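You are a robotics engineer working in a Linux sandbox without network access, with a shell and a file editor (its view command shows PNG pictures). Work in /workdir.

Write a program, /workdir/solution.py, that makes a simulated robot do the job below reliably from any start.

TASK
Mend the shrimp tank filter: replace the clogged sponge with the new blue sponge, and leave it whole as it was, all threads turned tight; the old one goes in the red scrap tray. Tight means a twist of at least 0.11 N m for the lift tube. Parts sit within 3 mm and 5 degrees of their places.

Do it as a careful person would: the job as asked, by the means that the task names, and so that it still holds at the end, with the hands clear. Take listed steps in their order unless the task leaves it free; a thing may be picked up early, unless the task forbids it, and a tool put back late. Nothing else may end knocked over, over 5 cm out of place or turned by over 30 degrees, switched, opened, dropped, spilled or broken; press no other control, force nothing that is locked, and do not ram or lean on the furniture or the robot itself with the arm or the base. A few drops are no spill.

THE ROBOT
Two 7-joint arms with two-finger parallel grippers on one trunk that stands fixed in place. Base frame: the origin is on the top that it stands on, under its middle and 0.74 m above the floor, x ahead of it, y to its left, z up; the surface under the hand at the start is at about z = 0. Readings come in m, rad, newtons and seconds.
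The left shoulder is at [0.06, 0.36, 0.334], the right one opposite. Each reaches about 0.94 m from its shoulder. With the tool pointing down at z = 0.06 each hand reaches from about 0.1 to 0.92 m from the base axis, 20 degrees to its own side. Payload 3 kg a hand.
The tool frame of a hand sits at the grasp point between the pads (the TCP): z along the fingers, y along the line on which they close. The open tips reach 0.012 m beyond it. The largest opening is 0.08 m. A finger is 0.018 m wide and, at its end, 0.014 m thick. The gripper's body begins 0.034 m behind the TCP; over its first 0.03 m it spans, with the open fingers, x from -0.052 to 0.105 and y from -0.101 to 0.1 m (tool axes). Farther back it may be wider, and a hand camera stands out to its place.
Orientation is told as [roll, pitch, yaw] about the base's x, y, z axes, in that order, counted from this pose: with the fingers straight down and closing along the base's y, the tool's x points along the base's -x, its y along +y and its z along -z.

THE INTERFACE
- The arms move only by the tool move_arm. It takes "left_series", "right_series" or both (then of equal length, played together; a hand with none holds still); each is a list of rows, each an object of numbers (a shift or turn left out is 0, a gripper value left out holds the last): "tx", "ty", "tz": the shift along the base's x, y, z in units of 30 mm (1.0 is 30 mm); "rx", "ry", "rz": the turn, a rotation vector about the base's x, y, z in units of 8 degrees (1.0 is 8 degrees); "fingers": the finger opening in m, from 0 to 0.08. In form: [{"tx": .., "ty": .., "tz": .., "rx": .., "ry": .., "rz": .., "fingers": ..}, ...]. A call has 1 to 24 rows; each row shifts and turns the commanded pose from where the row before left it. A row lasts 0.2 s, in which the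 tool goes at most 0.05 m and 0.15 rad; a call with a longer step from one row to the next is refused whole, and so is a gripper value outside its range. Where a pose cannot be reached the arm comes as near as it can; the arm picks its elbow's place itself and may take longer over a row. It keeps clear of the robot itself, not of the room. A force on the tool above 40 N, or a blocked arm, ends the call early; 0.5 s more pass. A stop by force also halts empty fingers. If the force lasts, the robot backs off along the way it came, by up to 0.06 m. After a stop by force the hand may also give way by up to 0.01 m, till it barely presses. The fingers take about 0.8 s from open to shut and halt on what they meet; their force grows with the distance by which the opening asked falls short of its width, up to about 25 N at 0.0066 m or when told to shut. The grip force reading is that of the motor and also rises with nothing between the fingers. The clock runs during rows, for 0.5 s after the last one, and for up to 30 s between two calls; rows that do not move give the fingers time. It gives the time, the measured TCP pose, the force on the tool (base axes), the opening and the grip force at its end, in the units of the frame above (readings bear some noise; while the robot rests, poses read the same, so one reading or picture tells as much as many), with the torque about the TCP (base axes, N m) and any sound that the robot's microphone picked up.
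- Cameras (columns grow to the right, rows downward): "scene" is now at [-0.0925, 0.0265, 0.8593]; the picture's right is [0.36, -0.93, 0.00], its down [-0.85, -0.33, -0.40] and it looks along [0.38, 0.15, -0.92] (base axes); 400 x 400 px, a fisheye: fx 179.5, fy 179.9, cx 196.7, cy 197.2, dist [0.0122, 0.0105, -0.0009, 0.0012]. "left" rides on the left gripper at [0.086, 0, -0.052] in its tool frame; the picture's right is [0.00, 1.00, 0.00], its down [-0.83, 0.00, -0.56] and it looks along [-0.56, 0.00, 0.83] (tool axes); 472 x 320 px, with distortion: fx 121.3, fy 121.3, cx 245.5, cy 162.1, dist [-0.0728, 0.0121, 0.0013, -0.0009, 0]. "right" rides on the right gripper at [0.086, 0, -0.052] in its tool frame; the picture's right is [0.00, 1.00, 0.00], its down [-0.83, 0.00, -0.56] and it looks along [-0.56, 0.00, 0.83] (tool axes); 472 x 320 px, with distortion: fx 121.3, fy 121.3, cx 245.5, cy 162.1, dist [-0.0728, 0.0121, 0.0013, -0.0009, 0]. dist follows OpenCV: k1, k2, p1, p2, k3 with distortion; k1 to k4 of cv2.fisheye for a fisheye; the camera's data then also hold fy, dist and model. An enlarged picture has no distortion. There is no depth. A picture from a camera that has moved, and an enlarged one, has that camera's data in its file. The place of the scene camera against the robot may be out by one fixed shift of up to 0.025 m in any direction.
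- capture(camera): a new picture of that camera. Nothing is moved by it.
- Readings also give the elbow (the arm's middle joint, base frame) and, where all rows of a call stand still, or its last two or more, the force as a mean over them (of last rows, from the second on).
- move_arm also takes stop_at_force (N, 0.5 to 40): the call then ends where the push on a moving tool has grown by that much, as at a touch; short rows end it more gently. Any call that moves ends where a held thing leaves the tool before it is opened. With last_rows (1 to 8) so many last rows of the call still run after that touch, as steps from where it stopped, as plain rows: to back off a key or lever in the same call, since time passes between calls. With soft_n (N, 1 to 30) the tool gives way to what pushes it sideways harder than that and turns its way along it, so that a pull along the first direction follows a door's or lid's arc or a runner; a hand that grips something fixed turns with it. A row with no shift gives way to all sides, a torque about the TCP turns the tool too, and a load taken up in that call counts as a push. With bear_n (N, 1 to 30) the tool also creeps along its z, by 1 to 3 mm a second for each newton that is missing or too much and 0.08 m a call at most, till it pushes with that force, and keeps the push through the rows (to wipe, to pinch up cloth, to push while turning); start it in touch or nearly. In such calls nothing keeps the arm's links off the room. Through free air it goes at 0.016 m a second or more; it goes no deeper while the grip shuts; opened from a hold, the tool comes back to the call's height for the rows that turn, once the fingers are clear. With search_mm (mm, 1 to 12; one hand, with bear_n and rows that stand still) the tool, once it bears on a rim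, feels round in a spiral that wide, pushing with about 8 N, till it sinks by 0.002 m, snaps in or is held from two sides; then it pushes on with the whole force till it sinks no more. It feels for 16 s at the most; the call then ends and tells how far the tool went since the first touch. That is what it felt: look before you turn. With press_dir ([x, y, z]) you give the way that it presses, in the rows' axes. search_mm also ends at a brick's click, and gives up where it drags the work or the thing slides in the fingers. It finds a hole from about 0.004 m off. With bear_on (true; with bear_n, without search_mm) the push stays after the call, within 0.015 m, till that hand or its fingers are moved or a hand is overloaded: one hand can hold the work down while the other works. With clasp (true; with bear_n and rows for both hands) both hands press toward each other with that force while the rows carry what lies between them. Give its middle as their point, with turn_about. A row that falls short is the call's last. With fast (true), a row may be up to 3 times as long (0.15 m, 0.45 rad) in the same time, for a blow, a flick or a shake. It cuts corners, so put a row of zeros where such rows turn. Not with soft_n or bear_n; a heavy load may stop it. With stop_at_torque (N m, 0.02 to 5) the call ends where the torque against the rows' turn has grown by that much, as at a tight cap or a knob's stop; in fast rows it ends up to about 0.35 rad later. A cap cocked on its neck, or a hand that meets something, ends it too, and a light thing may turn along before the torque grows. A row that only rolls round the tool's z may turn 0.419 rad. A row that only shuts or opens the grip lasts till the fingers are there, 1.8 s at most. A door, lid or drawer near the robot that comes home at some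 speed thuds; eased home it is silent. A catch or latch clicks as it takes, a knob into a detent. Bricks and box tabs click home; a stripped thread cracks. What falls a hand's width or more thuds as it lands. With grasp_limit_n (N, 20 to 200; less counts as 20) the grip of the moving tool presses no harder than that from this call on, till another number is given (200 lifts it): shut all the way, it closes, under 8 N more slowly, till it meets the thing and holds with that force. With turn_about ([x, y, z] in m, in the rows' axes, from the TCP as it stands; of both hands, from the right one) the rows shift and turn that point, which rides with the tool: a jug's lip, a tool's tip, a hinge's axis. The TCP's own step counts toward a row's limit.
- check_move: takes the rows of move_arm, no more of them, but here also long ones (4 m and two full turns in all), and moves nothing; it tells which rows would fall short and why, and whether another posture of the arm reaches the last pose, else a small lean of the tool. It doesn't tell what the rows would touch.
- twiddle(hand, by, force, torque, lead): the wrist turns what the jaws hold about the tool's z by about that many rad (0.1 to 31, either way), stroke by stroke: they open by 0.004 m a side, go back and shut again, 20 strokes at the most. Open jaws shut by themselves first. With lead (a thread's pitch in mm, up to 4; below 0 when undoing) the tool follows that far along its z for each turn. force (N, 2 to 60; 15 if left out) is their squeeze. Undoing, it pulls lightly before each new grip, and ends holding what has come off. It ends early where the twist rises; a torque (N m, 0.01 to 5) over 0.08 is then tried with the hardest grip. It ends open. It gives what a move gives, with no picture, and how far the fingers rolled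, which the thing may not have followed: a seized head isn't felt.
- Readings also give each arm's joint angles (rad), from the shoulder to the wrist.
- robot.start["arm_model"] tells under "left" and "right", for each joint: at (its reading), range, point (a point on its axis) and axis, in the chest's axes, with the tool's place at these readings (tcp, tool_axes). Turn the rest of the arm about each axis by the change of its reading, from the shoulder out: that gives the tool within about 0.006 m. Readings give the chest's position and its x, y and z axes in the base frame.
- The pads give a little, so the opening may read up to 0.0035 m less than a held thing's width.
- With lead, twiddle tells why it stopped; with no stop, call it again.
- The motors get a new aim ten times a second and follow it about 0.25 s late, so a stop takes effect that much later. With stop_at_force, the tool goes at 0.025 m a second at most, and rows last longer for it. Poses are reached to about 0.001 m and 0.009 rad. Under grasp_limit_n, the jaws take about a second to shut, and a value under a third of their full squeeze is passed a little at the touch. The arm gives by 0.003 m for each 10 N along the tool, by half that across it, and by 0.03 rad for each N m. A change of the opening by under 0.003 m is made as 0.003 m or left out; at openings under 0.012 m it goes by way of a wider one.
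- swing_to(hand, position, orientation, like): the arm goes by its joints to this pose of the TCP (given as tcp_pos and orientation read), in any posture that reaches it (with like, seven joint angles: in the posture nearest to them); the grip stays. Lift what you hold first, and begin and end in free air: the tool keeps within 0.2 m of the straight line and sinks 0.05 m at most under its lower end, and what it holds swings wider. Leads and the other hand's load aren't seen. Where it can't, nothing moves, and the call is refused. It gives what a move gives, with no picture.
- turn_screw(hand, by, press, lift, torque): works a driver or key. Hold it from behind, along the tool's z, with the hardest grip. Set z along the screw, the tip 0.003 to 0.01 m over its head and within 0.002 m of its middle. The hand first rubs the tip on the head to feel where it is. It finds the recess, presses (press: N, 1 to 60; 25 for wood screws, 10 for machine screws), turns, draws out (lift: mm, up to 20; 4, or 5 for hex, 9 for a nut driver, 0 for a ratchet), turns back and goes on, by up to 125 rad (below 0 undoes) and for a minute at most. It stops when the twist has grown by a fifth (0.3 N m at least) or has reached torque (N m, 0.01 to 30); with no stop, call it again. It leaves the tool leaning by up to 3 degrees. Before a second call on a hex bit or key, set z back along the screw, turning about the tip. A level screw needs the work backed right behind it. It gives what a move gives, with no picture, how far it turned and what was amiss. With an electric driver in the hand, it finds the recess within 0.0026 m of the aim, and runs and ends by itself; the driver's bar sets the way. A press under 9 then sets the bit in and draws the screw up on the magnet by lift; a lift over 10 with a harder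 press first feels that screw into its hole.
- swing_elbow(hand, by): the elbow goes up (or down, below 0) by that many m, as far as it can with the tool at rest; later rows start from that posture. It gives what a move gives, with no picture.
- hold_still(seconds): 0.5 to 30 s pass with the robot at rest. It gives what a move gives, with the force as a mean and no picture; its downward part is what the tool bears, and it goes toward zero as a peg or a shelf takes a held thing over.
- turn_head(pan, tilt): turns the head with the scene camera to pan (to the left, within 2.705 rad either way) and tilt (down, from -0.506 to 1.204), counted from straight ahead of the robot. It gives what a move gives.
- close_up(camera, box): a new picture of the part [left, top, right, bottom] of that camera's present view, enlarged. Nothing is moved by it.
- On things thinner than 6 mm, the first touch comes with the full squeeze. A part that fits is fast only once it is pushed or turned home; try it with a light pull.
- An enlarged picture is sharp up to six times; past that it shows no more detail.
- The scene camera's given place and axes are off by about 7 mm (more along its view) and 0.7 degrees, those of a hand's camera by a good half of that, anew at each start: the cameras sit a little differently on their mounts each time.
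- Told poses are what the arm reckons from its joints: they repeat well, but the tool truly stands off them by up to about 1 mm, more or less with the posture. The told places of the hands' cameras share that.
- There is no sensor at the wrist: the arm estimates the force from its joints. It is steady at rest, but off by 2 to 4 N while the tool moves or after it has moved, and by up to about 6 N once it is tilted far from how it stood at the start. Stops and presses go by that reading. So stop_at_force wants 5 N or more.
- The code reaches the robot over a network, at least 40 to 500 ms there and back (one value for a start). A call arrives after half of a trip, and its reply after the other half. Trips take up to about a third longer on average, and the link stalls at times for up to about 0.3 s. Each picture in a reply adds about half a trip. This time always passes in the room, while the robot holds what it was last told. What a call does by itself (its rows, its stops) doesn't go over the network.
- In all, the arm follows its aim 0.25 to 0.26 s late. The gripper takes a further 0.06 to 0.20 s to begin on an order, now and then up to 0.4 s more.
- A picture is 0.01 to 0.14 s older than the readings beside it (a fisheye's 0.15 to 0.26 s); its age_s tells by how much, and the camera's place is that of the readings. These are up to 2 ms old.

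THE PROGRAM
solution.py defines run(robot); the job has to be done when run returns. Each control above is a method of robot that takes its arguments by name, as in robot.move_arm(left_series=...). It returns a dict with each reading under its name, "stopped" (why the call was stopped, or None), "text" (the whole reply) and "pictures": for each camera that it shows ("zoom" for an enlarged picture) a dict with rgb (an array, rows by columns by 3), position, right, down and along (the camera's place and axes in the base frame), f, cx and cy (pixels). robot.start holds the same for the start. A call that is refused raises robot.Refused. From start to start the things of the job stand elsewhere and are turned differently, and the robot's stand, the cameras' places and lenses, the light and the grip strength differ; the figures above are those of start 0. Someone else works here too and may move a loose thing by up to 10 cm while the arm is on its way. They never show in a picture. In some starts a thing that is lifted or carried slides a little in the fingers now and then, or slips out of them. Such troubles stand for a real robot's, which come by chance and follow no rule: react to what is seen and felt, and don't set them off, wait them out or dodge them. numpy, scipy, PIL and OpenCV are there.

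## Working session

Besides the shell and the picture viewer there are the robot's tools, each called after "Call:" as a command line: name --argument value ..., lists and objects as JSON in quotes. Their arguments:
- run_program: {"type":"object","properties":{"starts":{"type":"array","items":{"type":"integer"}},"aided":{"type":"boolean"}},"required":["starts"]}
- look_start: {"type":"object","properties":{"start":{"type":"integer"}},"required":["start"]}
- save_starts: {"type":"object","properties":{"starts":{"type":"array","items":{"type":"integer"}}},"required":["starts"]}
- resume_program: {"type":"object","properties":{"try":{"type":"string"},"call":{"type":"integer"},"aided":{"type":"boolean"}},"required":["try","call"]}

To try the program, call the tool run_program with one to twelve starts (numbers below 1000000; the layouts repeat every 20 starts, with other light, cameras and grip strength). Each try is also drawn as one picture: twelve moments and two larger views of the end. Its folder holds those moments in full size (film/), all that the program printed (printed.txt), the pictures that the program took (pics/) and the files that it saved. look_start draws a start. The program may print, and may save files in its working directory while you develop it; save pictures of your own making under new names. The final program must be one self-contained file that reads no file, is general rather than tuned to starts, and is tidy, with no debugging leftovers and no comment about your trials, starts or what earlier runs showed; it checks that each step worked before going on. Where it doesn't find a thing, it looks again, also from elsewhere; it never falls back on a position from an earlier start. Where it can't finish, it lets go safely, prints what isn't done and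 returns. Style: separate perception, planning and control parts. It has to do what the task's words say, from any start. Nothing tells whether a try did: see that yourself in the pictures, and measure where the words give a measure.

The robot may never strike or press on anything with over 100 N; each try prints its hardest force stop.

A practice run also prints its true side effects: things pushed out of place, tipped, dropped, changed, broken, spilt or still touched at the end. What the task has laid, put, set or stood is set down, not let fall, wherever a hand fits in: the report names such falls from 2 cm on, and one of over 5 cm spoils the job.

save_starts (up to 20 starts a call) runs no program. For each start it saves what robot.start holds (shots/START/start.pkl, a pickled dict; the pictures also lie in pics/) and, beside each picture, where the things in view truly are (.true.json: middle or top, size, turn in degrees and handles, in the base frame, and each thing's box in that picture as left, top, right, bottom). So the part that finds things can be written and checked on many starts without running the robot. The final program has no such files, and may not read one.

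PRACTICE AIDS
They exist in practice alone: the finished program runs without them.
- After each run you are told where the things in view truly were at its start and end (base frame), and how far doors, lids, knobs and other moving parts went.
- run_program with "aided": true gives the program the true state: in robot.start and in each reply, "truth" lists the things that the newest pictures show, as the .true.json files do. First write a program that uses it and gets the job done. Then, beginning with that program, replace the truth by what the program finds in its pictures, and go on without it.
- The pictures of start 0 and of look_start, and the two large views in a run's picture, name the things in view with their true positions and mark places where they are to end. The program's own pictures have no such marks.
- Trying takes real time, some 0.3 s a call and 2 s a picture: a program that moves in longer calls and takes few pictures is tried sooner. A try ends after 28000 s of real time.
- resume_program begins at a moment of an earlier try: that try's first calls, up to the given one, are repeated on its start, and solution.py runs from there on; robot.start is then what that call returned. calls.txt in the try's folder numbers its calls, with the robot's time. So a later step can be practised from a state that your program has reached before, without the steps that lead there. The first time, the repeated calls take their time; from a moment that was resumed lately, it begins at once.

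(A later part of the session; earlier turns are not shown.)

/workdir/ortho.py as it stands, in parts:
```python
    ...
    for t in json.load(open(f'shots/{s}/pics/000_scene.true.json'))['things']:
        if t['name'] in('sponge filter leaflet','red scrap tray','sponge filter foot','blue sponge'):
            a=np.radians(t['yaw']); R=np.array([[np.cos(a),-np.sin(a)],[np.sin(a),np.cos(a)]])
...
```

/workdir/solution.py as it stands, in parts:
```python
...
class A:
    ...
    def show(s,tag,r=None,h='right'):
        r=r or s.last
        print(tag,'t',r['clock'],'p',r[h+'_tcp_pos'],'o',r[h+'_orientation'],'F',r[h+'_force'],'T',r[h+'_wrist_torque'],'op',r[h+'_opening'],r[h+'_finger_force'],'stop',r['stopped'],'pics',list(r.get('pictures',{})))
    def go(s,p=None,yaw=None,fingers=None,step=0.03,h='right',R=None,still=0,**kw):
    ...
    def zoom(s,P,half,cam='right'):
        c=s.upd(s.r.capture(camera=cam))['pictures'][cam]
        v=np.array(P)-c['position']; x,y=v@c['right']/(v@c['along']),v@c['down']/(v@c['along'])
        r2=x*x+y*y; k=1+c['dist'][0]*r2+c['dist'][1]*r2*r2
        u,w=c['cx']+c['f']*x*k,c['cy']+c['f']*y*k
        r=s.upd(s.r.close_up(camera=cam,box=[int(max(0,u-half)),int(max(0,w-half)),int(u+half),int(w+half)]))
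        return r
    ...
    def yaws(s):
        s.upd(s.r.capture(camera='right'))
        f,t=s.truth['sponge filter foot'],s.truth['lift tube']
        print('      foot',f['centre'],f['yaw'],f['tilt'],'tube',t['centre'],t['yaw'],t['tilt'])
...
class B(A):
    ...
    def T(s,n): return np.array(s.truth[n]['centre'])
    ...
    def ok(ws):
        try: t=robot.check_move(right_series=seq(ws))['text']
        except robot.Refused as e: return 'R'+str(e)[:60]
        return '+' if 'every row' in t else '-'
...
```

View /workdir/v/a.png

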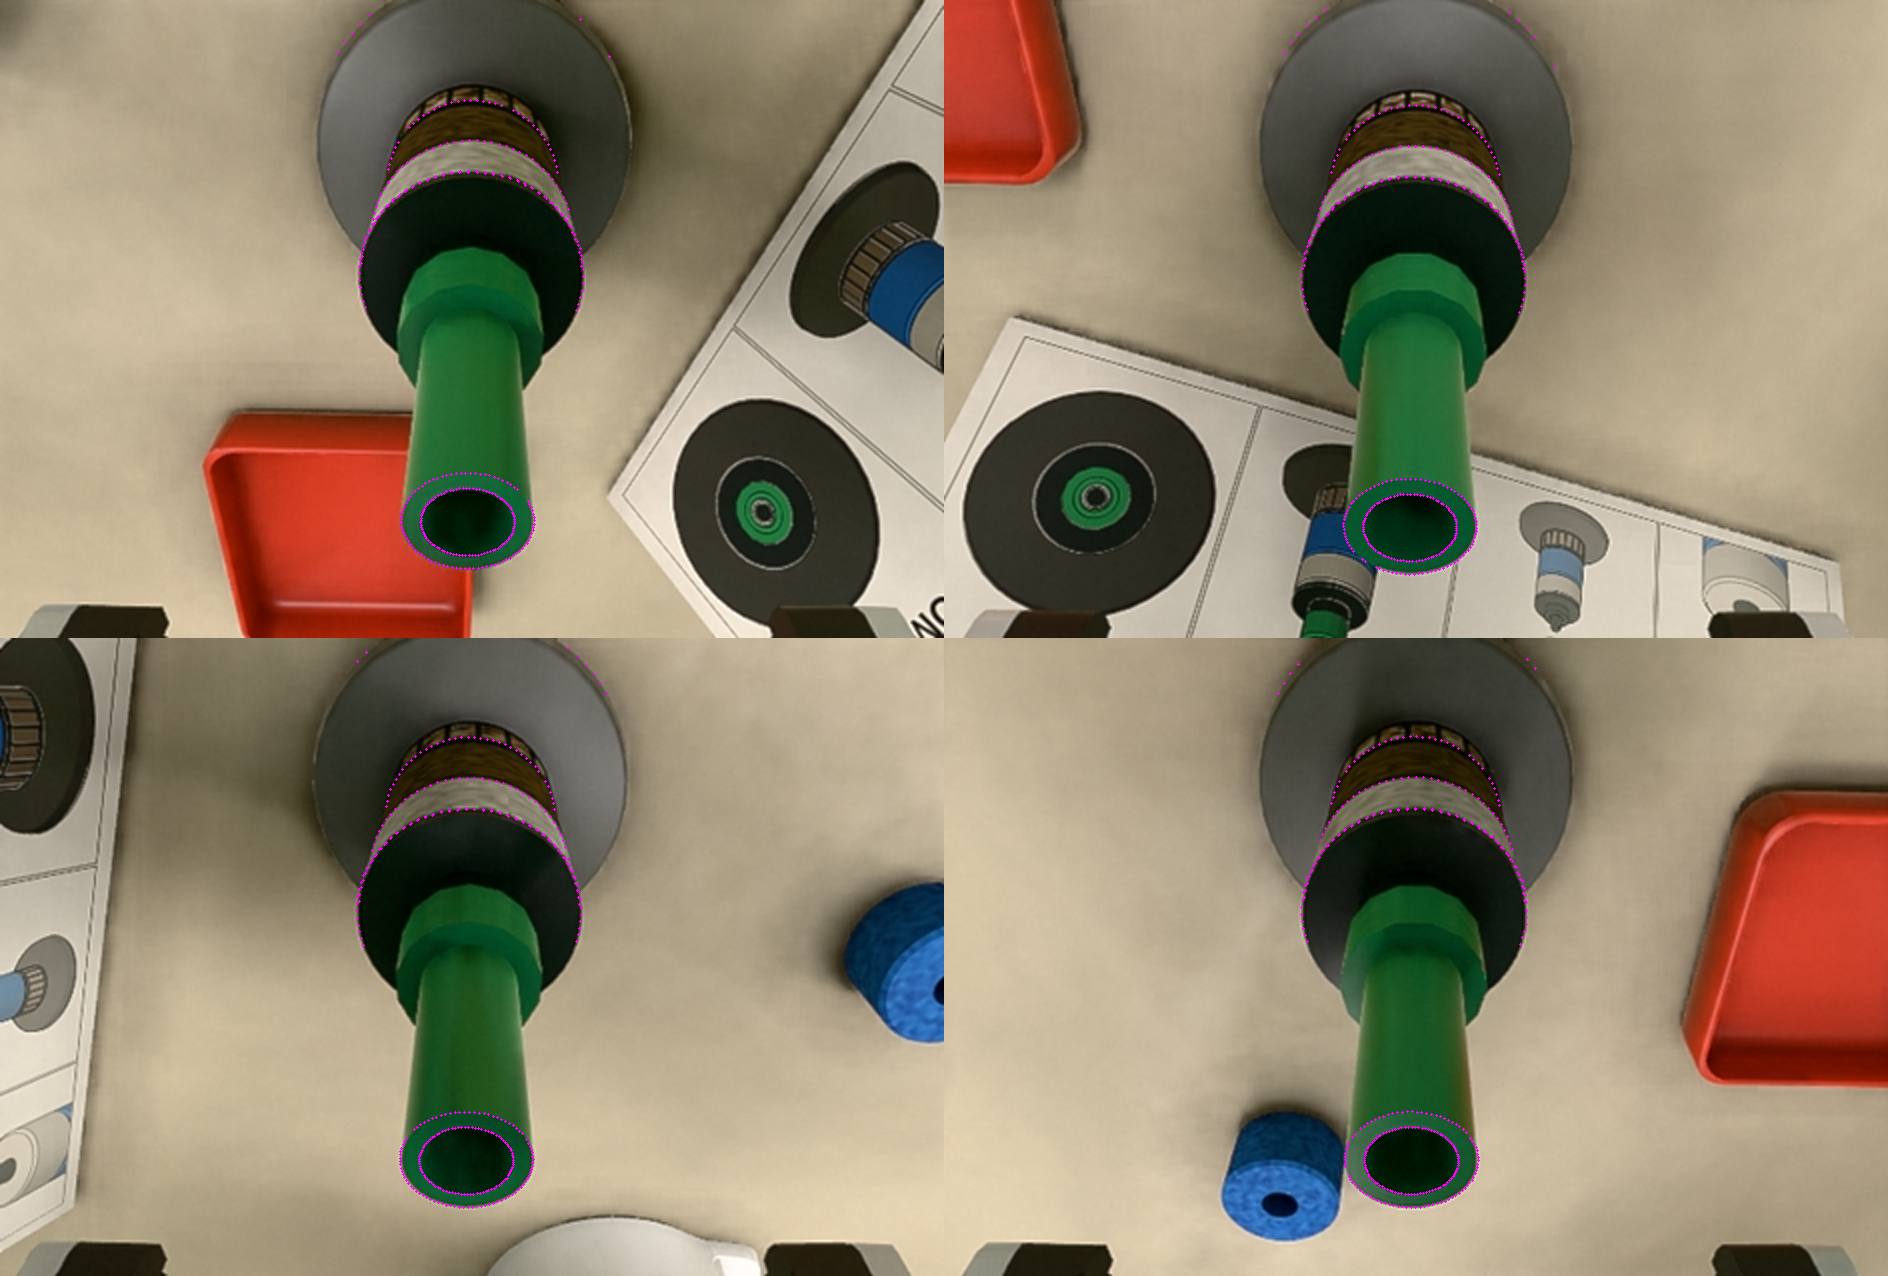

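```bash
cd /workdir
cat > src/a_head.py <<'E'
import math
from collections import namedtuple
from dataclasses import dataclass
import cv2
import numpy as np
from scipy import ndimage
from scipy.spatial.transform import Rotation

UP = np.array([0.0, 0.0, 1.0])
LEAN = math.radians(45)
STEM_TOP = 0.136
SHOULDER_TOP = 0.121
PITCH = 0.003

@dataclass(frozen=True)
class Part:
    name: str
    radius: float
    height: float
    seat: float
    grip_height: float
    grip_tilt: float
    shut: float
    open: float

TUBE = Part("lift tube", 0.016, 0.070, 0.122, 0.048, 0.0, 0.0, 0.05)
PLATE = Part("filter top plate", 0.028, 0.016, 0.106, 0.0185, 0.0, 0.0, 0.06)
WHITE = Part("white sponge", 0.028, 0.026, 0.080, 0.020, LEAN, 0.053, 0.08)
OLD = Part("clogged sponge", 0.028, 0.036, 0.044, 0.026, LEAN, 0.053, 0.08)
NEW = Part("blue sponge", 0.028, 0.036, 0.044, 0.026, LEAN, 0.053, 0.08)
Pose = namedtuple("Pose", "pos heading tilt")

class Setback(Exception):
    pass

def wrap(a):
    return (a + math.pi) % (2 * math.pi) - math.pi

def flat(angle):
    return np.array([math.cos(angle), math.sin(angle), 0.0])

def tool_axes(heading, tilt):
    x = math.cos(tilt) * flat(heading) + math.sin(tilt) * UP
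    z = math.sin(tilt) * flat(heading) - math.cos(tilt) * UP
    return np.column_stack([x, np.cross(z, x), z])
E
cat > src/c_plan.py <<'E'

def hand_boxes(opening):
    half = opening / 2
    boxes = [((-0.020, 0.020), (-0.103, 0.103), (-0.060, -0.034)),
             ((-0.030, 0.030), (-0.103, 0.103), (-0.100, -0.060)),
             ((-0.052, -0.028), (-0.017, 0.017), (-0.085, -0.047)),
             ((0.020, 0.073), (-0.015, 0.015), (-0.085, -0.060)),
             ((0.073, 0.108), (-0.022, 0.022), (-0.085, -0.049)),
             ((-0.046, 0.046), (-0.090, 0.090), (-0.140, -0.100)),
             ((-0.060, 0.060), (-0.060, 0.060), (-0.270, -0.140))]
    for s in (-1, 1):
        boxes.append(((-0.009, 0.009), sorted((s * half, s * (half + 0.014))), (-0.010, 0.012)))
        boxes.append(((-0.011, 0.011), sorted((s * half, s * (half + 0.028))), (-0.034, -0.010)))
    return np.array(boxes)

def box_points(box, step=0.012):
    ticks = [np.linspace(lo, hi, int(math.ceil((hi - lo) / step)) + 1) for lo, hi in box]
    grid = np.stack(np.meshgrid(*ticks, indexing="ij"), -1)
    skin = np.ones(grid.shape[:3], bool)
    skin[1:-1, 1:-1, 1:-1] = False
    return grid[skin]

def hand_points(opening):
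    return np.vstack([box_points(b, 0.03 if b[2][0] < -0.12 else 0.012) for b in hand_boxes(opening)])

def corner(a, b):
    return np.hypot(np.maximum(a, 0), np.maximum(b, 0)) + np.minimum(np.maximum(a, b), 0)

class World:
    def __init__(self, start):
        chest = np.array(start["chest position"])
        self.left_shoulder = chest + start["arm_model"]["left"]["point"][0]
        self.right_shoulder = chest + start["arm_model"]["right"]["point"][0]
        self.table = None
        self.filter = None
        self.stack = [OLD, WHITE, PLATE, TUBE]
        self.loose = {}
        self.tray = None

    def posts(self, ignore=()):
        posts = [(self.left_shoulder, 0.065, 0.42)]
        if self.filter is not None and "filter" not in ignore:
            top = max([0.044] + [p.seat + p.height for p in self.stack if p is not TUBE])
            posts += [(self.filter, 0.058, 0.02), (self.filter, 0.028, top), (self.filter, 0.008, STEM_TOP)]
            if TUBE in self.stack:
                posts.append((self.filter, TUBE.radius, TUBE.seat + TUBE.height))
        for part, pos in self.loose.items():
            if part not in ignore:
                posts.append((pos, part.radius, pos[2] + part.height))
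        return posts

    def clearance(self, points, ignore=()):
        gaps = [corner(np.linalg.norm(points[:, :2] - c[:2], axis=1) - r, points[:, 2] - top).min()
                for c, r, top in self.posts(ignore)]
        if self.tray is not None and "tray" not in ignore:
            local = np.abs((points - self.tray[0]) @ np.column_stack([flat(self.tray[1]), flat(self.tray[1] + math.pi / 2)]))
            out = np.maximum(local[:, 0] - 0.07, local[:, 1] - 0.06)
            gaps.append(corner(np.maximum(out, -0.005 - out), points[:, 2] - 0.03).min())
        if self.table is not None:
            room = self.table.room_at(points)
            gaps.append(np.maximum((points[:, 2] + 2 * room) / math.sqrt(5), points[:, 2] - 0.28).min())
        return min(gaps)

    def bearing(self, pos):
        return math.atan2(pos[1] - self.right_shoulder[1], pos[0] - self.right_shoulder[0])

def between(a, b, u):
    return Pose(a.pos + u * (b.pos - a.pos), a.heading + u * (b.heading - a.heading), a.tilt + u * (b.tilt - a.tilt))

def raised(pose, dz):
    return pose._replace(pos=pose.pos + dz * UP)

def gap_along(world, poses, cloud, ignore=()):
    gap = 1.0
    for a, b in zip(poses, poses[1:]):
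        n = 1 + int(max(np.linalg.norm(b.pos - a.pos) / 0.015, (abs(b.heading - a.heading) + abs(b.tilt - a.tilt)) / 0.15))
        for u in np.linspace(0, 1, n + 1):
            p = between(a, b, u)
            gap = min(gap, world.clearance(p.pos + cloud @ tool_axes(p.heading, p.tilt).T, ignore))
    return gap

def plan_route(world, start, goal, cloud, ignore=()):
    ends = min(gap_along(world, [p, p], cloud, ignore) for p in (start, goal))
    wanted = min(0.02, ends - 0.002)
    if gap_along(world, [start, goal], cloud, ignore) >= wanted:
        return [goal]
    low, high = sorted((start.pos[2], goal.pos[2]))
    for z in list(np.arange(low + 0.03, high, 0.03)) + list(np.arange(high, 0.40, 0.03)):
        route = [raised(p, max(0, z - p.pos[2])) for p in (start, goal)] + [goal]
        if gap_along(world, [start] + route, cloud, ignore) >= wanted:
            break
    return route

def rank_grips(world, pos, tilt, opening, rise, ignore):
    cloud = hand_points(opening)
    best = 75 if tilt else 95
    ranked = []
    for turn in range(40, 321, 10) if tilt else range(80, 351, 10):
        pose = Pose(pos, world.bearing(pos) + math.radians(turn), tilt)
        gap = gap_along(world, [raised(pose, rise), pose], cloud, ignore)
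        ranked.append((min(gap, 0.022) - 4e-5 * abs(turn - best), gap, pose))
    ranked.sort(key=lambda r: -r[0])
    return [(gap, pose) for _, gap, pose in ranked]

def choose_spot(world, part):
    spots = world.table.cells()
    room = world.table.room_at(spots)
    reach = np.linalg.norm(spots[:, :2] - world.right_shoulder[:2], axis=1)
    away = lambda c: np.linalg.norm(spots[:, :2] - c[:2], axis=1)
    margins = [room - 0.11, reach - 0.36, 0.72 - reach, away(world.left_shoulder) - 0.24,
               away(world.filter) - 0.16, away(world.tray[0]) - (0.16 if part is TUBE else 0.14)]
    for other, pos in world.loose.items():
        if other is not part:
            margins.append(away(pos) - (0.15 if TUBE in (part, other) else 0.125))
    cost = away(world.filter) - 20 * np.minimum(np.min(margins, axis=0), 0)
    return spots[cost.argmin()]
E
cat > src/d_arm.py <<'E'

FINGERS_DOWN = np.diag([-1.0, 1.0, -1.0])

def row(shift, turn):
    values = np.r_[shift / 0.03, np.degrees(turn) / 8]
    return dict(zip(("tx", "ty", "tz", "rx", "ry", "rz"), map(float, values)))

class Arm:
    def __init__(self, robot):
        self.robot = robot
        self.reading = robot.start
        self.aim = Pose(None, math.pi, 0.0)
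        self.sync()

    @property
    def pos(self):
        return np.array(self.reading["right_tcp_pos"])

    @property
    def axes(self):
        return Rotation.from_euler("xyz", self.reading["right_orientation"]).as_matrix() @ FINGERS_DOWN

    @property
    def opening(self):
        return self.reading["right_opening"]

    @property
    def force(self):
        return np.array(self.reading.get("right_mean force", self.reading["right_force"]))

    def sync(self):
        axes = self.aim_axes = self.axes
        heading = self.aim.heading + wrap(math.atan2(axes[0, 1], -axes[1, 1]) - self.aim.heading)
        self.aim = Pose(self.pos, heading, math.atan2(axes[2, 0], -axes[2, 2]))

    def rows_through(self, poses):
        rows, pos, axes = [], self.aim.pos, self.aim_axes
        for pose in poses:
            new = tool_axes(pose.heading, pose.tilt)
            rows.append(row(pose.pos - pos, Rotation.from_matrix(new @ axes.T).as_rotvec()))
            pos, axes = pose.pos, new
        return rows

    def can_reach(self, poses):
        steps, last = [], self.aim
        for pose in poses:
            n = 1 + int(abs(pose.heading - last.heading) / 2.0)
            steps += [between(last, pose, (k + 1) / n) for k in range(n)]
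            last = pose
        return "fall short" not in self.robot.check_move(right_series=self.rows_through(steps))["text"]

    def play(self, poses, rest=0, **options):
        rows = self.rows_through(poses) + [{}] * rest
        for first in range(0, len(rows), 24):
            self.reading = self.robot.move_arm(right_series=rows[first:first + 24], **options)
            if self.reading["stopped"]:
                self.sync()
                return self.reading["stopped"]
        self.aim, self.aim_axes = poses[-1], tool_axes(poses[-1].heading, poses[-1].tilt)
        return None

    def line(self, goal, speed=0.18, spin=0.65, **options):
        turn = math.hypot(goal.heading - self.aim.heading, goal.tilt - self.aim.tilt)
        n = 1 + int(max(np.linalg.norm(goal.pos - self.aim.pos) / speed, turn / spin) / 0.2)
        steps = np.ones(n)
        if n > 3:
            steps = np.r_[0.4, steps, 0.4]
        return self.play([between(self.aim, goal, u) for u in np.cumsum(steps) / steps.sum()], **options)

    def miss(self, goal):
        turn = Rotation.from_matrix(tool_axes(goal.heading, goal.tilt) @ self.axes.T).magnitude()
        return np.linalg.norm(goal.pos - self.pos), turn

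    def fingers(self, opening):
        for _ in range(2):
            self.reading = self.robot.move_arm(right_series=[{"fingers": opening}])
            if not self.reading["stopped"]:
                return
            self.sync()

    def stow_left(self, azimuth):
        start = self.robot.start
        model = start["arm_model"]["left"]
        joints = [-azimuth, -0.25, 0.0, 0.7, 0.0, 1.9, 0.0]
        axes, pos = np.array(model["tool_axes"]).T, np.array(model["tcp"])
        for k in reversed(range(7)):
            turn = Rotation.from_rotvec(np.array(model["axis"][k]) * (joints[k] - model["at"][k])).as_matrix()
            axes, pos = turn @ axes, turn @ (pos - model["point"][k]) + model["point"][k]
        self.reading = self.robot.swing_to(
            hand="left", position=(pos + start["chest position"]).tolist(),
            orientation=Rotation.from_matrix(axes @ FINGERS_DOWN).as_euler("xyz").tolist(), like=joints)

    def draw_in_left(self, shoulder):
        shift = shoulder + [0.30, -0.03, 0.17] - self.reading["left_tcp_pos"]
        n = 1 + int(np.linalg.norm(shift) / 0.03)
        self.reading = self.robot.move_arm(left_series=[row(shift / n, np.zeros(3))] * n)
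E
cat > src/x_truth.py <<'E'
import pickle
def proj(c,P):
    v=P-c['position']; z=np.maximum(v@c['along'],1e-6); x,y=v@c['right']/z,v@c['down']/z
    if 'dist' in c:
        k1,k2,p1,p2,k3=c['dist']; r2=x*x+y*y; k=1+k1*r2+k2*r2*r2+k3*r2**3
        x,y=x*k+2*p1*x*y+p2*(r2+2*x*x),y*k+p1*(r2+2*y*y)+2*p2*x*y
    return c['cx']+c['f']*x,c['cy']+c.get('fy',c['f'])*y
class Table:
    CELL=0.005
    def __init__(s):
        X,Y=np.meshgrid(np.arange(-0.1,0.95,s.CELL),np.arange(-0.6,0.75,s.CELL),indexing='ij')
        s.grid=np.dstack([X,Y,0*X]); s.bare=np.zeros(X.shape,bool)
    def add(s,c):
        u,v=proj(c,s.grid); im=cv2.remap(c['rgb'],u.astype('f'),v.astype('f'),1)
        L=np.log(cv2.GaussianBlur(im.astype('f'),(0,0),0.8)+4); a=L[...,0]-L[...,1]; b=L[...,2]-(L[...,0]+L[...,1])/2
        core=(np.hypot(s.grid[...,0]-0.33,s.grid[...,1]+0.05)<0.25)&(v<200)
        s.bare|=(abs(a-np.median(a[core]))<0.05)&(abs(b-np.median(b[core]))<0.06)&(v<255)&(v>1)
    def finish(s,discs):
        m=s.bare.copy()
        for c,r in discs: m|=np.linalg.norm(s.grid[...,:2]-c[:2],axis=2)<r
        m=ndimage.binary_opening(m,iterations=2); lab,n=ndimage.label(m); m=lab==np.bincount(lab[m]).argmax(); m=ndimage.binary_fill_holes(m)
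        s.room=(ndimage.distance_transform_edt(m)-ndimage.distance_transform_edt(~m))*s.CELL
        cv2.imwrite('map.png',np.clip(128+s.room*800,0,255).astype('u1')[::-1,::-1])
    def room_at(s,P):
        i=np.clip(np.round((P[:,:2]-s.grid[0,0,:2])/s.CELL).astype(int),0,np.array(s.room.shape)-1); return s.room[i[:,0],i[:,1]]
    def cells(s): return s.grid.reshape(-1,3)
class Job:
    def __init__(s,robot):
        s.robot=robot; s.arm=Arm(robot); s.w=World(robot.start); s.truth={}; s.log=[]; s.held=None; s.wide=None
        s.note(robot.start)
    def note(s,r):
        for x in r.get('truth') or []: s.truth[x['name']]=x
    def say(s,*a): print('%6.1f'%s.arm.reading['clock'],*a)
    def keep(s,tag,r,key):
        s.note(r); c=r['pictures'][key]
        s.log.append(dict(tag=tag,pic={k:v for k,v in c.items() if k!='rgb'},jpg=cv2.imencode('.png',c['rgb'])[1],truth=dict(s.truth),fresh=[x['name'] for x in r.get('truth') or []],pos=s.arm.pos,axes=s.arm.axes,opening=s.arm.opening,held=s.held and s.held.name,stack=[p.name for p in s.w.stack]))
        return c
    def capture(s,tag):
        s.wide=s.keep(tag,s.robot.capture(camera='right'),'right'); s.wide_tool=(s.arm.pos,s.arm.axes); return s.wide
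    def zoom(s,tag,pts):
        p0,R0=s.wide_tool; P=((pts-s.arm.pos)@s.arm.axes)@R0.T+p0
        u,v=proj(s.wide,P); cu,cv=(u.min()+u.max())/2,(v.min()+v.max())/2; h=min(159,max(27,np.ptp(v)/2*1.15,np.ptp(u)/2/1.475*1.15)); w=h*1.475
        cu,cv=np.clip(cu,w,472-w),np.clip(cv,h,320-h)
        return s.keep(tag,s.robot.close_up(camera='right',box=[int(cu-w),int(cv-h),int(cu+w),int(cv+h)]),'zoom')
    def rings(s,c,rz):
        a=np.linspace(0,6.28,16); return np.vstack([c+np.c_[r*np.cos(a),r*np.sin(a),z+0*a] for r,z in rz])
    def zoom_part(s,tag,part,pos): s.zoom(tag,s.rings(pos,[(part.radius+.003,0),(part.radius+.003,part.height)]))
    def zoom_filter(s,tag):
        top=max([.044]+[p.seat+p.height for p in s.w.stack if p is not TUBE])
        s.zoom(tag,s.rings(s.w.filter,[(.058,0),(.028,top),(.012,.192 if TUBE in s.w.stack else .136)]))
    def base(s,part):
        t=s.truth[part.name]; return np.array(t['centre'])-UP*part.height/2
    def foot(s):
        f=np.array([*s.truth['sponge filter foot']['centre'][:2],0])
        if s.w.filter is not None and np.linalg.norm(f-s.w.filter)>0.002: s.say('FILTER MOVED',np.round((f-s.w.filter)*1000))
        s.w.filter=f; return f
    def brief(s,*names): return ' '.join('%s %s y%d t%d'%(n.split()[-2][:4]+n.split()[-1][:1],s.truth[n]['centre'],s.truth[n]['yaw'],s.truth[n]['tilt']) for n in names)
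    def cloud(s):
        c=hand_points(s.arm.opening)
        if s.held:
            R=tool_axes(0,s.held.grip_tilt); c=np.vstack([c,s.rings(-UP*s.held.grip_height,[(s.held.radius,0),(s.held.radius,s.held.height)])@R])
        return c
    def line(s,goal,**kw):
        for k in range(6):
            stop=s.arm.line(goal,**kw)
            if stop and 'left the tool' in stop:
                s.capture('slip'); s.say('   slipstop op',s.arm.opening,s.arm.reading['right_finger_force'],'z',s.arm.pos,s.brief(s.held.name) if s.held else '')
                if s.held and np.linalg.norm(s.base(s.held)+UP*s.held.grip_height-s.arm.pos)>0.02: raise Setback('dropped')
                continue
            return stop
    def go(s,goal,tol=0.0012,**kw):
        for k in range(4):
            stop=s.line(goal,**kw)
            if stop: raise Setback('stop '+stop)
            d,a=s.arm.miss(goal)
            if d<tol and a<0.012: return
            s.arm.sync()
        if d>0.004 or a>0.03: raise Setback('short %.4f %.3f'%(d,a))
    def travel(s,goal,ignore=()):
        for p in plan_route(s.w,s.arm.aim,goal,s.cloud(),ignore):
            if np.linalg.norm(p.pos-s.arm.aim.pos)>1e-4 or p is goal: s.go(p,tol=0.002)
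    def choose(s,pos,tilt,opening,rise,ignore):
        for gap,pose in rank_grips(s.w,pos,tilt,opening,rise,ignore):
            top=raised(pose,rise)
            if s.arm.can_reach([raised(s.arm.aim,max(0,top.pos[2]-s.arm.aim.pos[2])),raised(top,max(0,s.arm.aim.pos[2]-top.pos[2])),top,pose]):
                s.say('   heading rel %d gap %.3f'%(round(math.degrees(pose.heading-s.w.bearing(pos))),gap)); return pose
        raise Setback('no heading')
    def prepare(s):
        a,w=s.arm,s.w
        a.draw_in_left(w.left_shoulder); s.say('left',a.reading['stopped']); a.stow_left(math.radians(-40)); s.say('left',a.reading['stopped'])
        w.table=None; T=Table()
        for p in ([0.36,0.09,0.36],[0.24,0.10,0.36]):
            s.go(Pose(np.array(p),math.radians(225),math.radians(15))); T.add(s.capture('survey'))
        s.foot(); t=s.truth['red scrap tray']; w.tray=(np.array([*t['centre'][:2],0]),math.radians(t['yaw'])); w.loose[NEW]=s.base(NEW)
        d=w.filter-w.left_shoulder; a.stow_left(math.atan2(d[1],d[0]))
        T.finish([(w.filter,.07),(w.tray[0],.085),(w.loose[NEW],.04)]); w.table=T
        for rel in (180,90,270,340):
            s.travel(Pose(w.filter+UP*0.225,w.bearing(w.filter)+math.radians(rel),0)); s.capture('calib'); s.foot(); s.zoom_filter('calib')
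    def unscrew(s):
        a,w=s.arm,s.w; z=TUBE.seat+TUBE.grip_height; turned=0
        lo,hi=100,340
        s.travel(Pose(w.filter+UP*0.225,w.bearing(w.filter)+math.radians(lo),0)); a.fingers(TUBE.open)
        s.zoom_filter('hover'); s.foot()
        for k in range(9):
            p=Pose(w.filter+UP*(z+turned*PITCH/2/math.pi),w.bearing(w.filter)+math.radians(lo),0)
            if k==0: stop=s.line(p,stop_at_force=8); s.say('down',stop)
            s.go(p,spin=1.9); s.zoom_filter('around'); s.foot(); a.fingers(0)
            f0=a.force; z0=a.pos[2]
            a.play([raised(p,-.004)],rest=2); f1=a.force
            sw=math.radians(hi-lo); q=Pose(p.pos+UP*(sw*PITCH/2/math.pi),p.heading+sw,0)
            stop=s.line(raised(q,-.004),spin=1.2,rest=2); f2=a.force; rise=a.pos[2]-z0; turned+=sw
            q=q._replace(pos=np.r_[q.pos[:2],a.pos[2]])
            free=False; f3=None
            if turned>math.radians(900):
                a.play([raised(q,.002),raised(q,.004)],rest=3); f3=a.force; free=f3[2]-f0[2]>-3
            s.zoom_filter('stroke'); s.say('stroke',k,stop,'F',f0[2],f1[2],f2[2],f3,'rise %.4f'%rise,s.brief('sponge filter foot','lift tube'))
            if free: break
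            a.play([q],rest=1); a.fingers(0.04); a.sync()
        s.held=TUBE; w.stack.remove(TUBE); a.sync()
        s.line(raised(a.aim,.018),speed=.03); s.in_hand('lifted')
    def in_hand(s,tag):
        p=s.held; s.zoom_part(tag,p,s.arm.pos-UP*p.grip_height); off=s.base(p)-s.arm.pos
        s.say('   in hand',tag,np.round((off+UP*p.grip_height)@tool_axes(s.arm.aim.heading,0)*1000,1),'tilt',s.truth[p.name]['tilt'],'op',s.arm.opening,s.arm.reading['right_finger_force'])
        if np.linalg.norm(off+UP*p.grip_height)>0.02: raise Setback('dropped')
        return off
    def pick(s,part):
        a,w=s.arm,s.w; on=part in w.stack; s.say('pick',part.name)
        for k in range(4):
            pos=(w.filter+UP*part.seat if on else w.loose[part]); rise=STEM_TOP+.01-part.seat if on else .05
            pose=s.choose(pos+UP*part.grip_height,part.grip_tilt,part.open,rise,('filter',) if on else (part,))
            s.travel(raised(pose,rise)); a.fingers(part.open); s.capture('hover')
            if on: s.zoom_filter('hover'); new=s.foot()+UP*part.seat
            else: s.zoom_part('hover',part,pos); new=w.loose[part]=s.base(part)
            if np.linalg.norm(new-pos)>0.01: s.say('MOVED',np.round((new-pos)*1000)); continue
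            pose=pose._replace(pos=new+UP*part.grip_height); s.go(raised(pose,rise))
            stop=s.line(pose,stop_at_force=8)
            if stop: s.say('STOP',stop,a.pos)
            else: s.go(pose)
            s.zoom_part('around',part,new)
            if stop or np.linalg.norm(s.base(part)-new)>0.003: s.say('MOVED late',np.round((s.base(part)-new)*1000)); s.go(raised(pose,rise)); continue
            break
        a.fingers(part.shut); s.held=part; s.say('   shut',a.opening,a.reading['right_finger_force'])
        if on: w.stack.remove(part)
        else: del w.loose[part]
        stop=s.line(raised(pose,rise if on else .02),speed=.04); s.in_hand('lifted')
        if on: s.say('   ',s.brief('sponge filter foot'))
    def put(s,pos,ignore=()):
        a,w,part=s.arm,s.w,s.held; s.say('put',part.name,np.round(pos,3))
        pose=s.choose(pos+UP*part.grip_height,part.grip_tilt,0.066 if ignore else part.open,.04,ignore)
        s.travel(raised(pose,.04 if ignore else .02)); s.capture('spot'); off=s.in_hand('before')
        pose=pose._replace(pos=np.r_[pose.pos[:2],pos[2]-off[2]])
        stop=s.line(raised(pose,-.001 if part.shut else -.004),stop_at_force=6); s.say('   set',stop and stop[:40],'z %.4f'%(a.pos[2]-pose.pos[2]))
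        a.fingers(0.066 if part.shut else part.open); s.held=None; a.sync(); s.go(raised(pose,.05),speed=.06)
        s.zoom_part('placed',part,pos); w.loose[part]=s.base(part); s.say('   ',s.brief(part.name))
    def over_stem(s,err):
        a,w,part=s.arm,s.w,s.held; s.say('mount',part.name,err); rise=STEM_TOP+.008-part.seat
        pose=s.choose(w.filter+UP*(part.seat+part.grip_height),part.grip_tilt,part.open,rise,('filter',))
        top=raised(pose,rise)
        s.travel(top._replace(pos=top.pos-0.06*flat(top.heading))); s.capture('stem'); s.zoom_filter('stem'); s.foot(); off=s.in_hand('before')
        R=tool_axes(pose.heading,0)
        pose=pose._replace(pos=w.filter+UP*part.seat-off+R@np.r_[err,0]/1000); s.go(raised(pose,rise),tol=0.0007); s.zoom_filter('over'); s.in_hand('over')
        return pose,rise
    def mount(s,err):
        a,w,part=s.arm,s.w,s.held
        pose,rise=s.over_stem(err)
        for z in (.126,.112,part.seat):
            if z<part.seat: continue
            stop=s.line(raised(pose,z-part.seat),stop_at_force=6); s.say('   z',z,stop and stop[:40],np.round((a.pos-pose.pos)*1000,1),a.force)
            s.in_hand('enter'); s.foot()
            if stop: break
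        a.fingers(part.open); s.held=None; w.stack.append(part); a.sync(); s.go(raised(pose,rise),speed=.06); s.zoom_filter('mounted'); s.say('   ',s.brief(part.name,'sponge filter foot'))
    def screw(s,err):
        a,w=s.arm,s.w
        pose,rise=s.over_stem(err); lo,hi=100,340; b=w.bearing(w.filter)
        pose=pose._replace(heading=b+math.radians(hi),pos=np.r_[w.filter[:2],pose.pos[2]]+np.r_[err,0]/1000); s.go(raised(pose,rise),spin=1.2,tol=0.0007); s.in_hand('over')
        stop=s.line(pose,stop_at_force=6); s.say('   touch',stop and stop[:40],np.round((a.pos-pose.pos)*1000,1),a.force); s.in_hand('enter'); s.held=None; w.stack.append(TUBE)
        p=pose._replace(pos=np.r_[pose.pos[:2],a.pos[2]]); sw=math.radians(hi-lo)
        for k in range(8):
            a.play([raised(p,-.003)],rest=2); f1=a.force; z0=a.pos[2]
            q=Pose(p.pos-UP*(sw*PITCH/2/math.pi),p.heading-sw,0)
            stop=a.line(raised(q,-.003),spin=.8,stop_at_torque=0.25); s.zoom_filter('stroke')
            s.say('stroke',k,stop and stop[:70],'F',f1[2],a.force[2],'turned %d'%math.degrees(p.heading-a.aim.heading),'sink %.4f'%(z0-a.pos[2]),a.reading['right_wrist_torque'],s.brief('sponge filter foot','lift tube'))
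            z=a.pos[2]; a.fingers(0.04); a.sync()
            if stop and s.base(TUBE)[2]<0.123: break
            s.foot(); p=Pose(np.r_[w.filter[:2],z],b+math.radians(hi),0); s.go(p,spin=1.9); a.fingers(0)
        s.go(raised(a.aim,.055),speed=.06); s.zoom_filter('done')
    def all(s,errs):
        w=s.w
        s.prepare(); s.unscrew(); s.put(choose_spot(w,TUBE))
        for p in (PLATE,WHITE): s.pick(p); s.put(choose_spot(w,p))
        s.pick(OLD)
        c,yaw=w.tray; best=None
        for dx in (-.02,-.01,0,.01,.02):
            for dy in (-.012,0,.012):
                pos=c+dx*flat(yaw)+dy*flat(yaw+math.pi/2)+UP*.004
                gap,pose=rank_grips(w,pos+UP*OLD.grip_height,LEAN,.066,.0,())[0]; sc=min(gap,.008)-0.05*math.hypot(dx,dy)-4e-5*abs(math.degrees(pose.heading-w.bearing(pos))-75)
                if best is None or sc>best[0]: best=(sc,pos,gap,dx,dy)
        s.say('tray',best[2:]); s.put(best[1],('x',))
        for p,e in zip((NEW,WHITE,PLATE),errs): s.pick(p); s.mount(e)
        s.pick(TUBE); s.screw(errs[3])
def run(robot):
    j=Job(robot)
    try: j.all(ERRS)
    except Setback as e:
        j.say('SETBACK',e,j.arm.pos)
        for k in range(2): j.arm.reading=robot.hold_still(seconds=1.5); j.capture('after'); j.say(j.brief(*[p.name for p in (TUBE,PLATE,WHITE,OLD,NEW)]))
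    finally: pickle.dump(j.log,open('log.pkl','wb'))
ERRS=[(0,0)]*4
E
cat src/a_head.py src/c_plan.py src/d_arm.py src/x_truth.py > solution.py; python3 -c "import solution"
```

```text
(no output)
```

Call:
run_program --starts '[2,16]' --aided true

```text
start 2: the program ran to its end; ended at 144 s after 124 calls; force stops 0; side effects: filter plate is still touched; picture: runs/011_start2/film.png
truly, at the start (base frame, m): sponge filter foot middle [0.234, 0.142, 0.068], turned -55.0 degrees; filter stone basket middle [0.234, 0.142, 0.032], turned -55.0 degrees; blue sponge middle [0.373, 0.008, 0.018], turned 37.0 degrees; white sponge middle [0.234, 0.142, 0.093], turned -55.0 degrees; filter top plate middle [0.234, 0.142, 0.114], turned -55.0 degrees; lift tube middle [0.234, 0.142, 0.157], turned -55.0 degrees; clogged sponge middle [0.234, 0.142, 0.062], turned -55.0 degrees; filter scrap top [0.517, -0.101, 0.004], turned -53.0 degrees; sponge filter leaflet middle [0.458, 0.272, 0.133], turned -38.0 degrees; red scrap tray middle [0.517, -0.101, 0.015], turned -53.0 degrees
truly, at the end (base frame, m): sponge filter foot middle [0.234, 0.14, 0.068], turned -53.0 degrees; filter stone basket middle [0.235, 0.14, 0.032], turned -53.0 degrees; blue sponge middle [0.373, 0.008, 0.018], turned 37.0 degrees; white sponge middle [0.235, 0.141, 0.093], turned -53.0 degrees; filter top plate middle [0.234, 0.139, 0.154], turned -54.0 degrees; lift tube middle [0.178, -0.011, 0.035], turned 173.0 degrees; clogged sponge middle [0.235, 0.14, 0.062], turned -53.0 degrees; filter scrap top [0.517, -0.101, 0.004], turned -53.0 degrees; sponge filter leaflet middle [0.458, 0.272, 0.133], turned -38.0 degrees; red scrap tray middle [0.517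, -0.101, 0.015], turned -53.0 degrees
   2.0 left None
   5.4 left None
  40.7 down None
  49.1 stroke 0 None F 0.07 9.84 11.68 None rise 0.0019 filtf [0.234, 0.142, 0.068] y-55 t0 liftt [0.235, 0.143, 0.159] y-175 t0
  62.2 stroke 1 None F 0.6 10.42 12.19 None rise 0.0019 filtf [0.235, 0.142, 0.068] y-55 t0 liftt [0.235, 0.142, 0.161] y64 t0
  75.8 stroke 2 None F -0.59 8.88 10.79 None rise 0.0019 filtf [0.234, 0.142, 0.068] y-55 t0 liftt [0.235, 0.142, 0.163] y-55 t0
  90.5 stroke 3 None F -0.72 8.89 11.31 [ 0.68  0.17 -4.88] rise 0.0020 filtf [0.233, 0.141, 0.071] y-55 t0 liftt [0.233, 0.141, 0.167] y-175 t0
  97.2 FILTER MOVED [-2. -1.  0.]
 106.4 stroke 4 None F -0.24 8.12 11.23 [-1.04 -1.48 -0.18] rise 0.0012 filtf [0.234, 0.14, 0.068] y-53 t0 liftt [0.237, 0.143, 0.17] y64 t2
 107.7    in hand lifted [ 2.2  0.2 -0.6] tilt 2 op 0.0207 31.1
 107.7 put lift tube [ 0.18 -0.01  0.  ]
 107.7    heading rel 90 gap 0.029
 118.3    in hand before [ 2.5 -0.3 -0.6] tilt 1 op 0.0206 31.1
 120.4    set stopped in row 1 (right hand): the force z -0.0002
 123.6     liftt [0.178, -0.011, 0.035] y173 t0
 123.6 pick filter top plate
 123.6    heading rel 90 gap 0.098
 134.2    shut 0.0288 31.3
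 136.3    in hand lifted [-0.6 -0.8  0.5] tilt 0 op 0.0288 30.8
 136.3     filtf [0.234, 0.14, 0.068] y-53 t0
 136.3 put filter top plate [0.075 0.12  0.   ]
 136.3 SETBACK no heading [0.2337 0.1399 0.165 ]
 141.2 liftt [0.178, -0.011, 0.035] y173 t0 topp [0.234, 0.139, 0.154] y-54 t0 whits [0.235, 0.141, 0.093] y-53 t0 clogs [0.235, 0.14, 0.062] y-53 t0 blues [0.373, 0.008, 0.018] y37 t0
 143.5 liftt [0.178, -0.011, 0.035] y173 t0 topp [0.234, 0.139, 0.154] y-54 t0 whits [0.235, 0.141, 0.093] y-53 t0 clogs [0.235, 0.14, 0.062] y-53 t0 blues [0.373, 0.008, 0.018] y37 t0

start 16: the program ran to its end; ended at 27 s after 15 calls; force stops 0; side effects: none; picture: runs/011_start16/film.png
truly, at the start (base frame, m): sponge filter foot middle [0.196, 0.266, 0.068], turned -75.0 degrees; filter stone basket middle [0.196, 0.266, 0.032], turned -75.0 degrees; blue sponge middle [0.258, 0.12, 0.018], turned 140.0 degrees; white sponge middle [0.196, 0.266, 0.093], turned -75.0 degrees; filter top plate middle [0.196, 0.266, 0.114], turned -75.0 degrees; lift tube middle [0.196, 0.266, 0.157], turned -75.0 degrees; clogged sponge middle [0.196, 0.266, 0.062], turned -75.0 degrees; filter scrap top [0.435, 0.015, 0.004], turned -28.0 degrees; sponge filter leaflet middle [0.371, 0.442, 0.133], turned -50.0 degrees; red scrap tray middle [0.435, 0.015, 0.015], turned -28.0 degrees
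truly, at the end (base frame, m): sponge filter foot middle [0.196, 0.266, 0.068], turned -75.0 degrees; filter stone basket middle [0.196, 0.266, 0.032], turned -75.0 degrees; blue sponge middle [0.258, 0.12, 0.018], turned 140.0 degrees; white sponge middle [0.196, 0.266, 0.093], turned -75.0 degrees; filter top plate middle [0.196, 0.266, 0.114], turned -75.0 degrees; lift tube middle [0.196, 0.266, 0.157], turned -75.0 degrees; clogged sponge middle [0.196, 0.266, 0.062], turned -75.0 degrees; filter scrap top [0.435, 0.015, 0.004], turned -28.0 degrees; sponge filter leaflet middle [0.371, 0.442, 0.133], turned -50.0 degrees; red scrap tray middle [0.435, 0.015, 0.015], turned -28.0 degrees
   2.4 left None
   6.3 left None
  20.4 SETBACK short 0.0068 0.018 [0.1976 0.261  0.2293]
  22.9 liftt [0.196, 0.266, 0.157] y-75 t0 topp [0.196, 0.266, 0.114] y-75 t0 whits [0.196, 0.266, 0.093] y-75 t0 clogs [0.196, 0.266, 0.062] y-75 t0 blues [0.258, 0.12, 0.018] y140 t0
  26.0 liftt [0.196, 0.266, 0.157] y-75 t0 topp [0.196, 0.266, 0.114] y-75 t0 whits [0.196, 0.266, 0.093] y-75 t0 clogs [0.196, 0.266, 0.062] y-75 t0 blues [0.258, 0.12, 0.018] y140 t0
```

```bash
cd /workdir && ls src runs/011_start2 && python3 - <<'E'
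import re
s=open('src/c_plan.py').read()
a=s.index('def plan_route'); b=s.index('def rank_grips')
s=s[:a]+'''def clear_routes(world, start, goal, cloud, ignore=()):
    ends = min(gap_along(world, [p, p], cloud, ignore) for p in (start, goal))
    wanted = min(0.02, ends - 0.002)
    low, high = sorted((start.pos[2], goal.pos[2]))
    for z in list(np.arange(low, high, 0.03)) + list(np.arange(high, max(high, 0.33) + 0.03, 0.03)):
        a, b = (raised(p, max(0, z - p.pos[2])) for p in (start, goal))
        aside = between(a, b, 0.5).pos
        outward = (aside - world.left_shoulder) * [1, 1, 0]
        aside = aside + outward * max(0, 0.26 / np.linalg.norm(outward) - 1)
        for turn in ([], [b._replace(pos=a.pos)], [a._replace(pos=b.pos)], [a._replace(pos=aside), b._replace(pos=aside)]):
            route = [a] + turn + [b, goal]
            if gap_along(world, [start] + route, cloud, ignore) >= wanted:
                yield [q for p, q in zip([start] + route, route) if apart(p, q)]

def apart(a, b):
    return np.linalg.norm(a.pos - b.pos) > 1e-6 or abs(a.heading - b.heading) + abs(a.tilt - b.tilt) > 1e-6

'''+s[b:]
s=s.replace("away(world.left_shoulder) - 0.24,","away(world.left_shoulder) - 0.24, away(np.zeros(3)) - 0.21,")
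open('src/c_plan.py','w').write(s)
s=open('src/x_truth.py').read()
a=s.index('    def travel'); b=s.index('    def prepare')
s=s[:a]+'''    def route(s,goal,after=()):
        for k,r in enumerate(clear_routes(s.w,s.arm.aim,goal,s.cloud())):
            if not r or s.arm.can_reach(r+list(after)): return r
            if k>=3: break
    def travel(s,goal):
        r=s.route(goal)
        if r is None: raise Setback('no route')
        for p in r: s.go(p,tol=0.002)
    def choose(s,pos,tilt,opening,rise,ignore):
        for gap,pose in rank_grips(s.w,pos,tilt,opening,rise,ignore):
            if s.route(raised(pose,rise),[pose]) is not None:
                s.say('   heading rel %d gap %.3f'%(round(math.degrees(pose.heading-s.w.bearing(pos))),gap)); return pose
        raise Setback('no heading')
    def twist_range(s):
        w=s.w; b=w.bearing(w.filter); rels=list(range(90,351,20)); ok=[]
        for rel in rels:
            p=Pose(w.filter+UP*.168,b+math.radians(rel),0); ok.append(s.route(raised(p,.055),[p]) is not None)
        lab,n=ndimage.label(ok); i=np.flatnonzero(lab==np.bincount(lab[lab>0]).argmax()); s.say('range',''.join('+' if o else '-' for o in ok))
        return rels[i[0]]+10,rels[i[-1]]-10
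'''+s[b:]
s=s.replace("""        for rel in (180,90,270,340):
            s.travel(Pose(w.filter+UP*0.225,""","""        d[2]=0; c=w.filter+d*max(0,.21/np.linalg.norm(d)-1)
        for rel in (180,90,270,340):
            s.travel(Pose(c+UP*0.225,""")
s=s.replace("        lo,hi=100,340\n","        lo,hi=s.range=s.twist_range()\n").replace("lo,hi=100,340; b=","lo,hi=s.range; b=").replace("for k in range(9):","for k in range(20):").replace("for k in range(8):","for k in range(20):")
s=s.replace("s.go(raised(pose,rise),spin=1.2,tol=0.0007); s.in_hand('over')","s.travel(raised(pose,rise)); s.go(raised(pose,rise),tol=0.0007); s.in_hand('over')")
open('src/x_truth.py','w').write(s)
E
cat src/a_head.py src/c_plan.py src/d_arm.py src/x_truth.py > solution.py; python3 -c "import solution"
```

```text
runs/011_start2:
calls.txt
film
film.png
log.pkl
map.png
pics
printed.txt
solution.py

src:
a_head.py
c_plan.py
d_arm.py
x_truth.py
```

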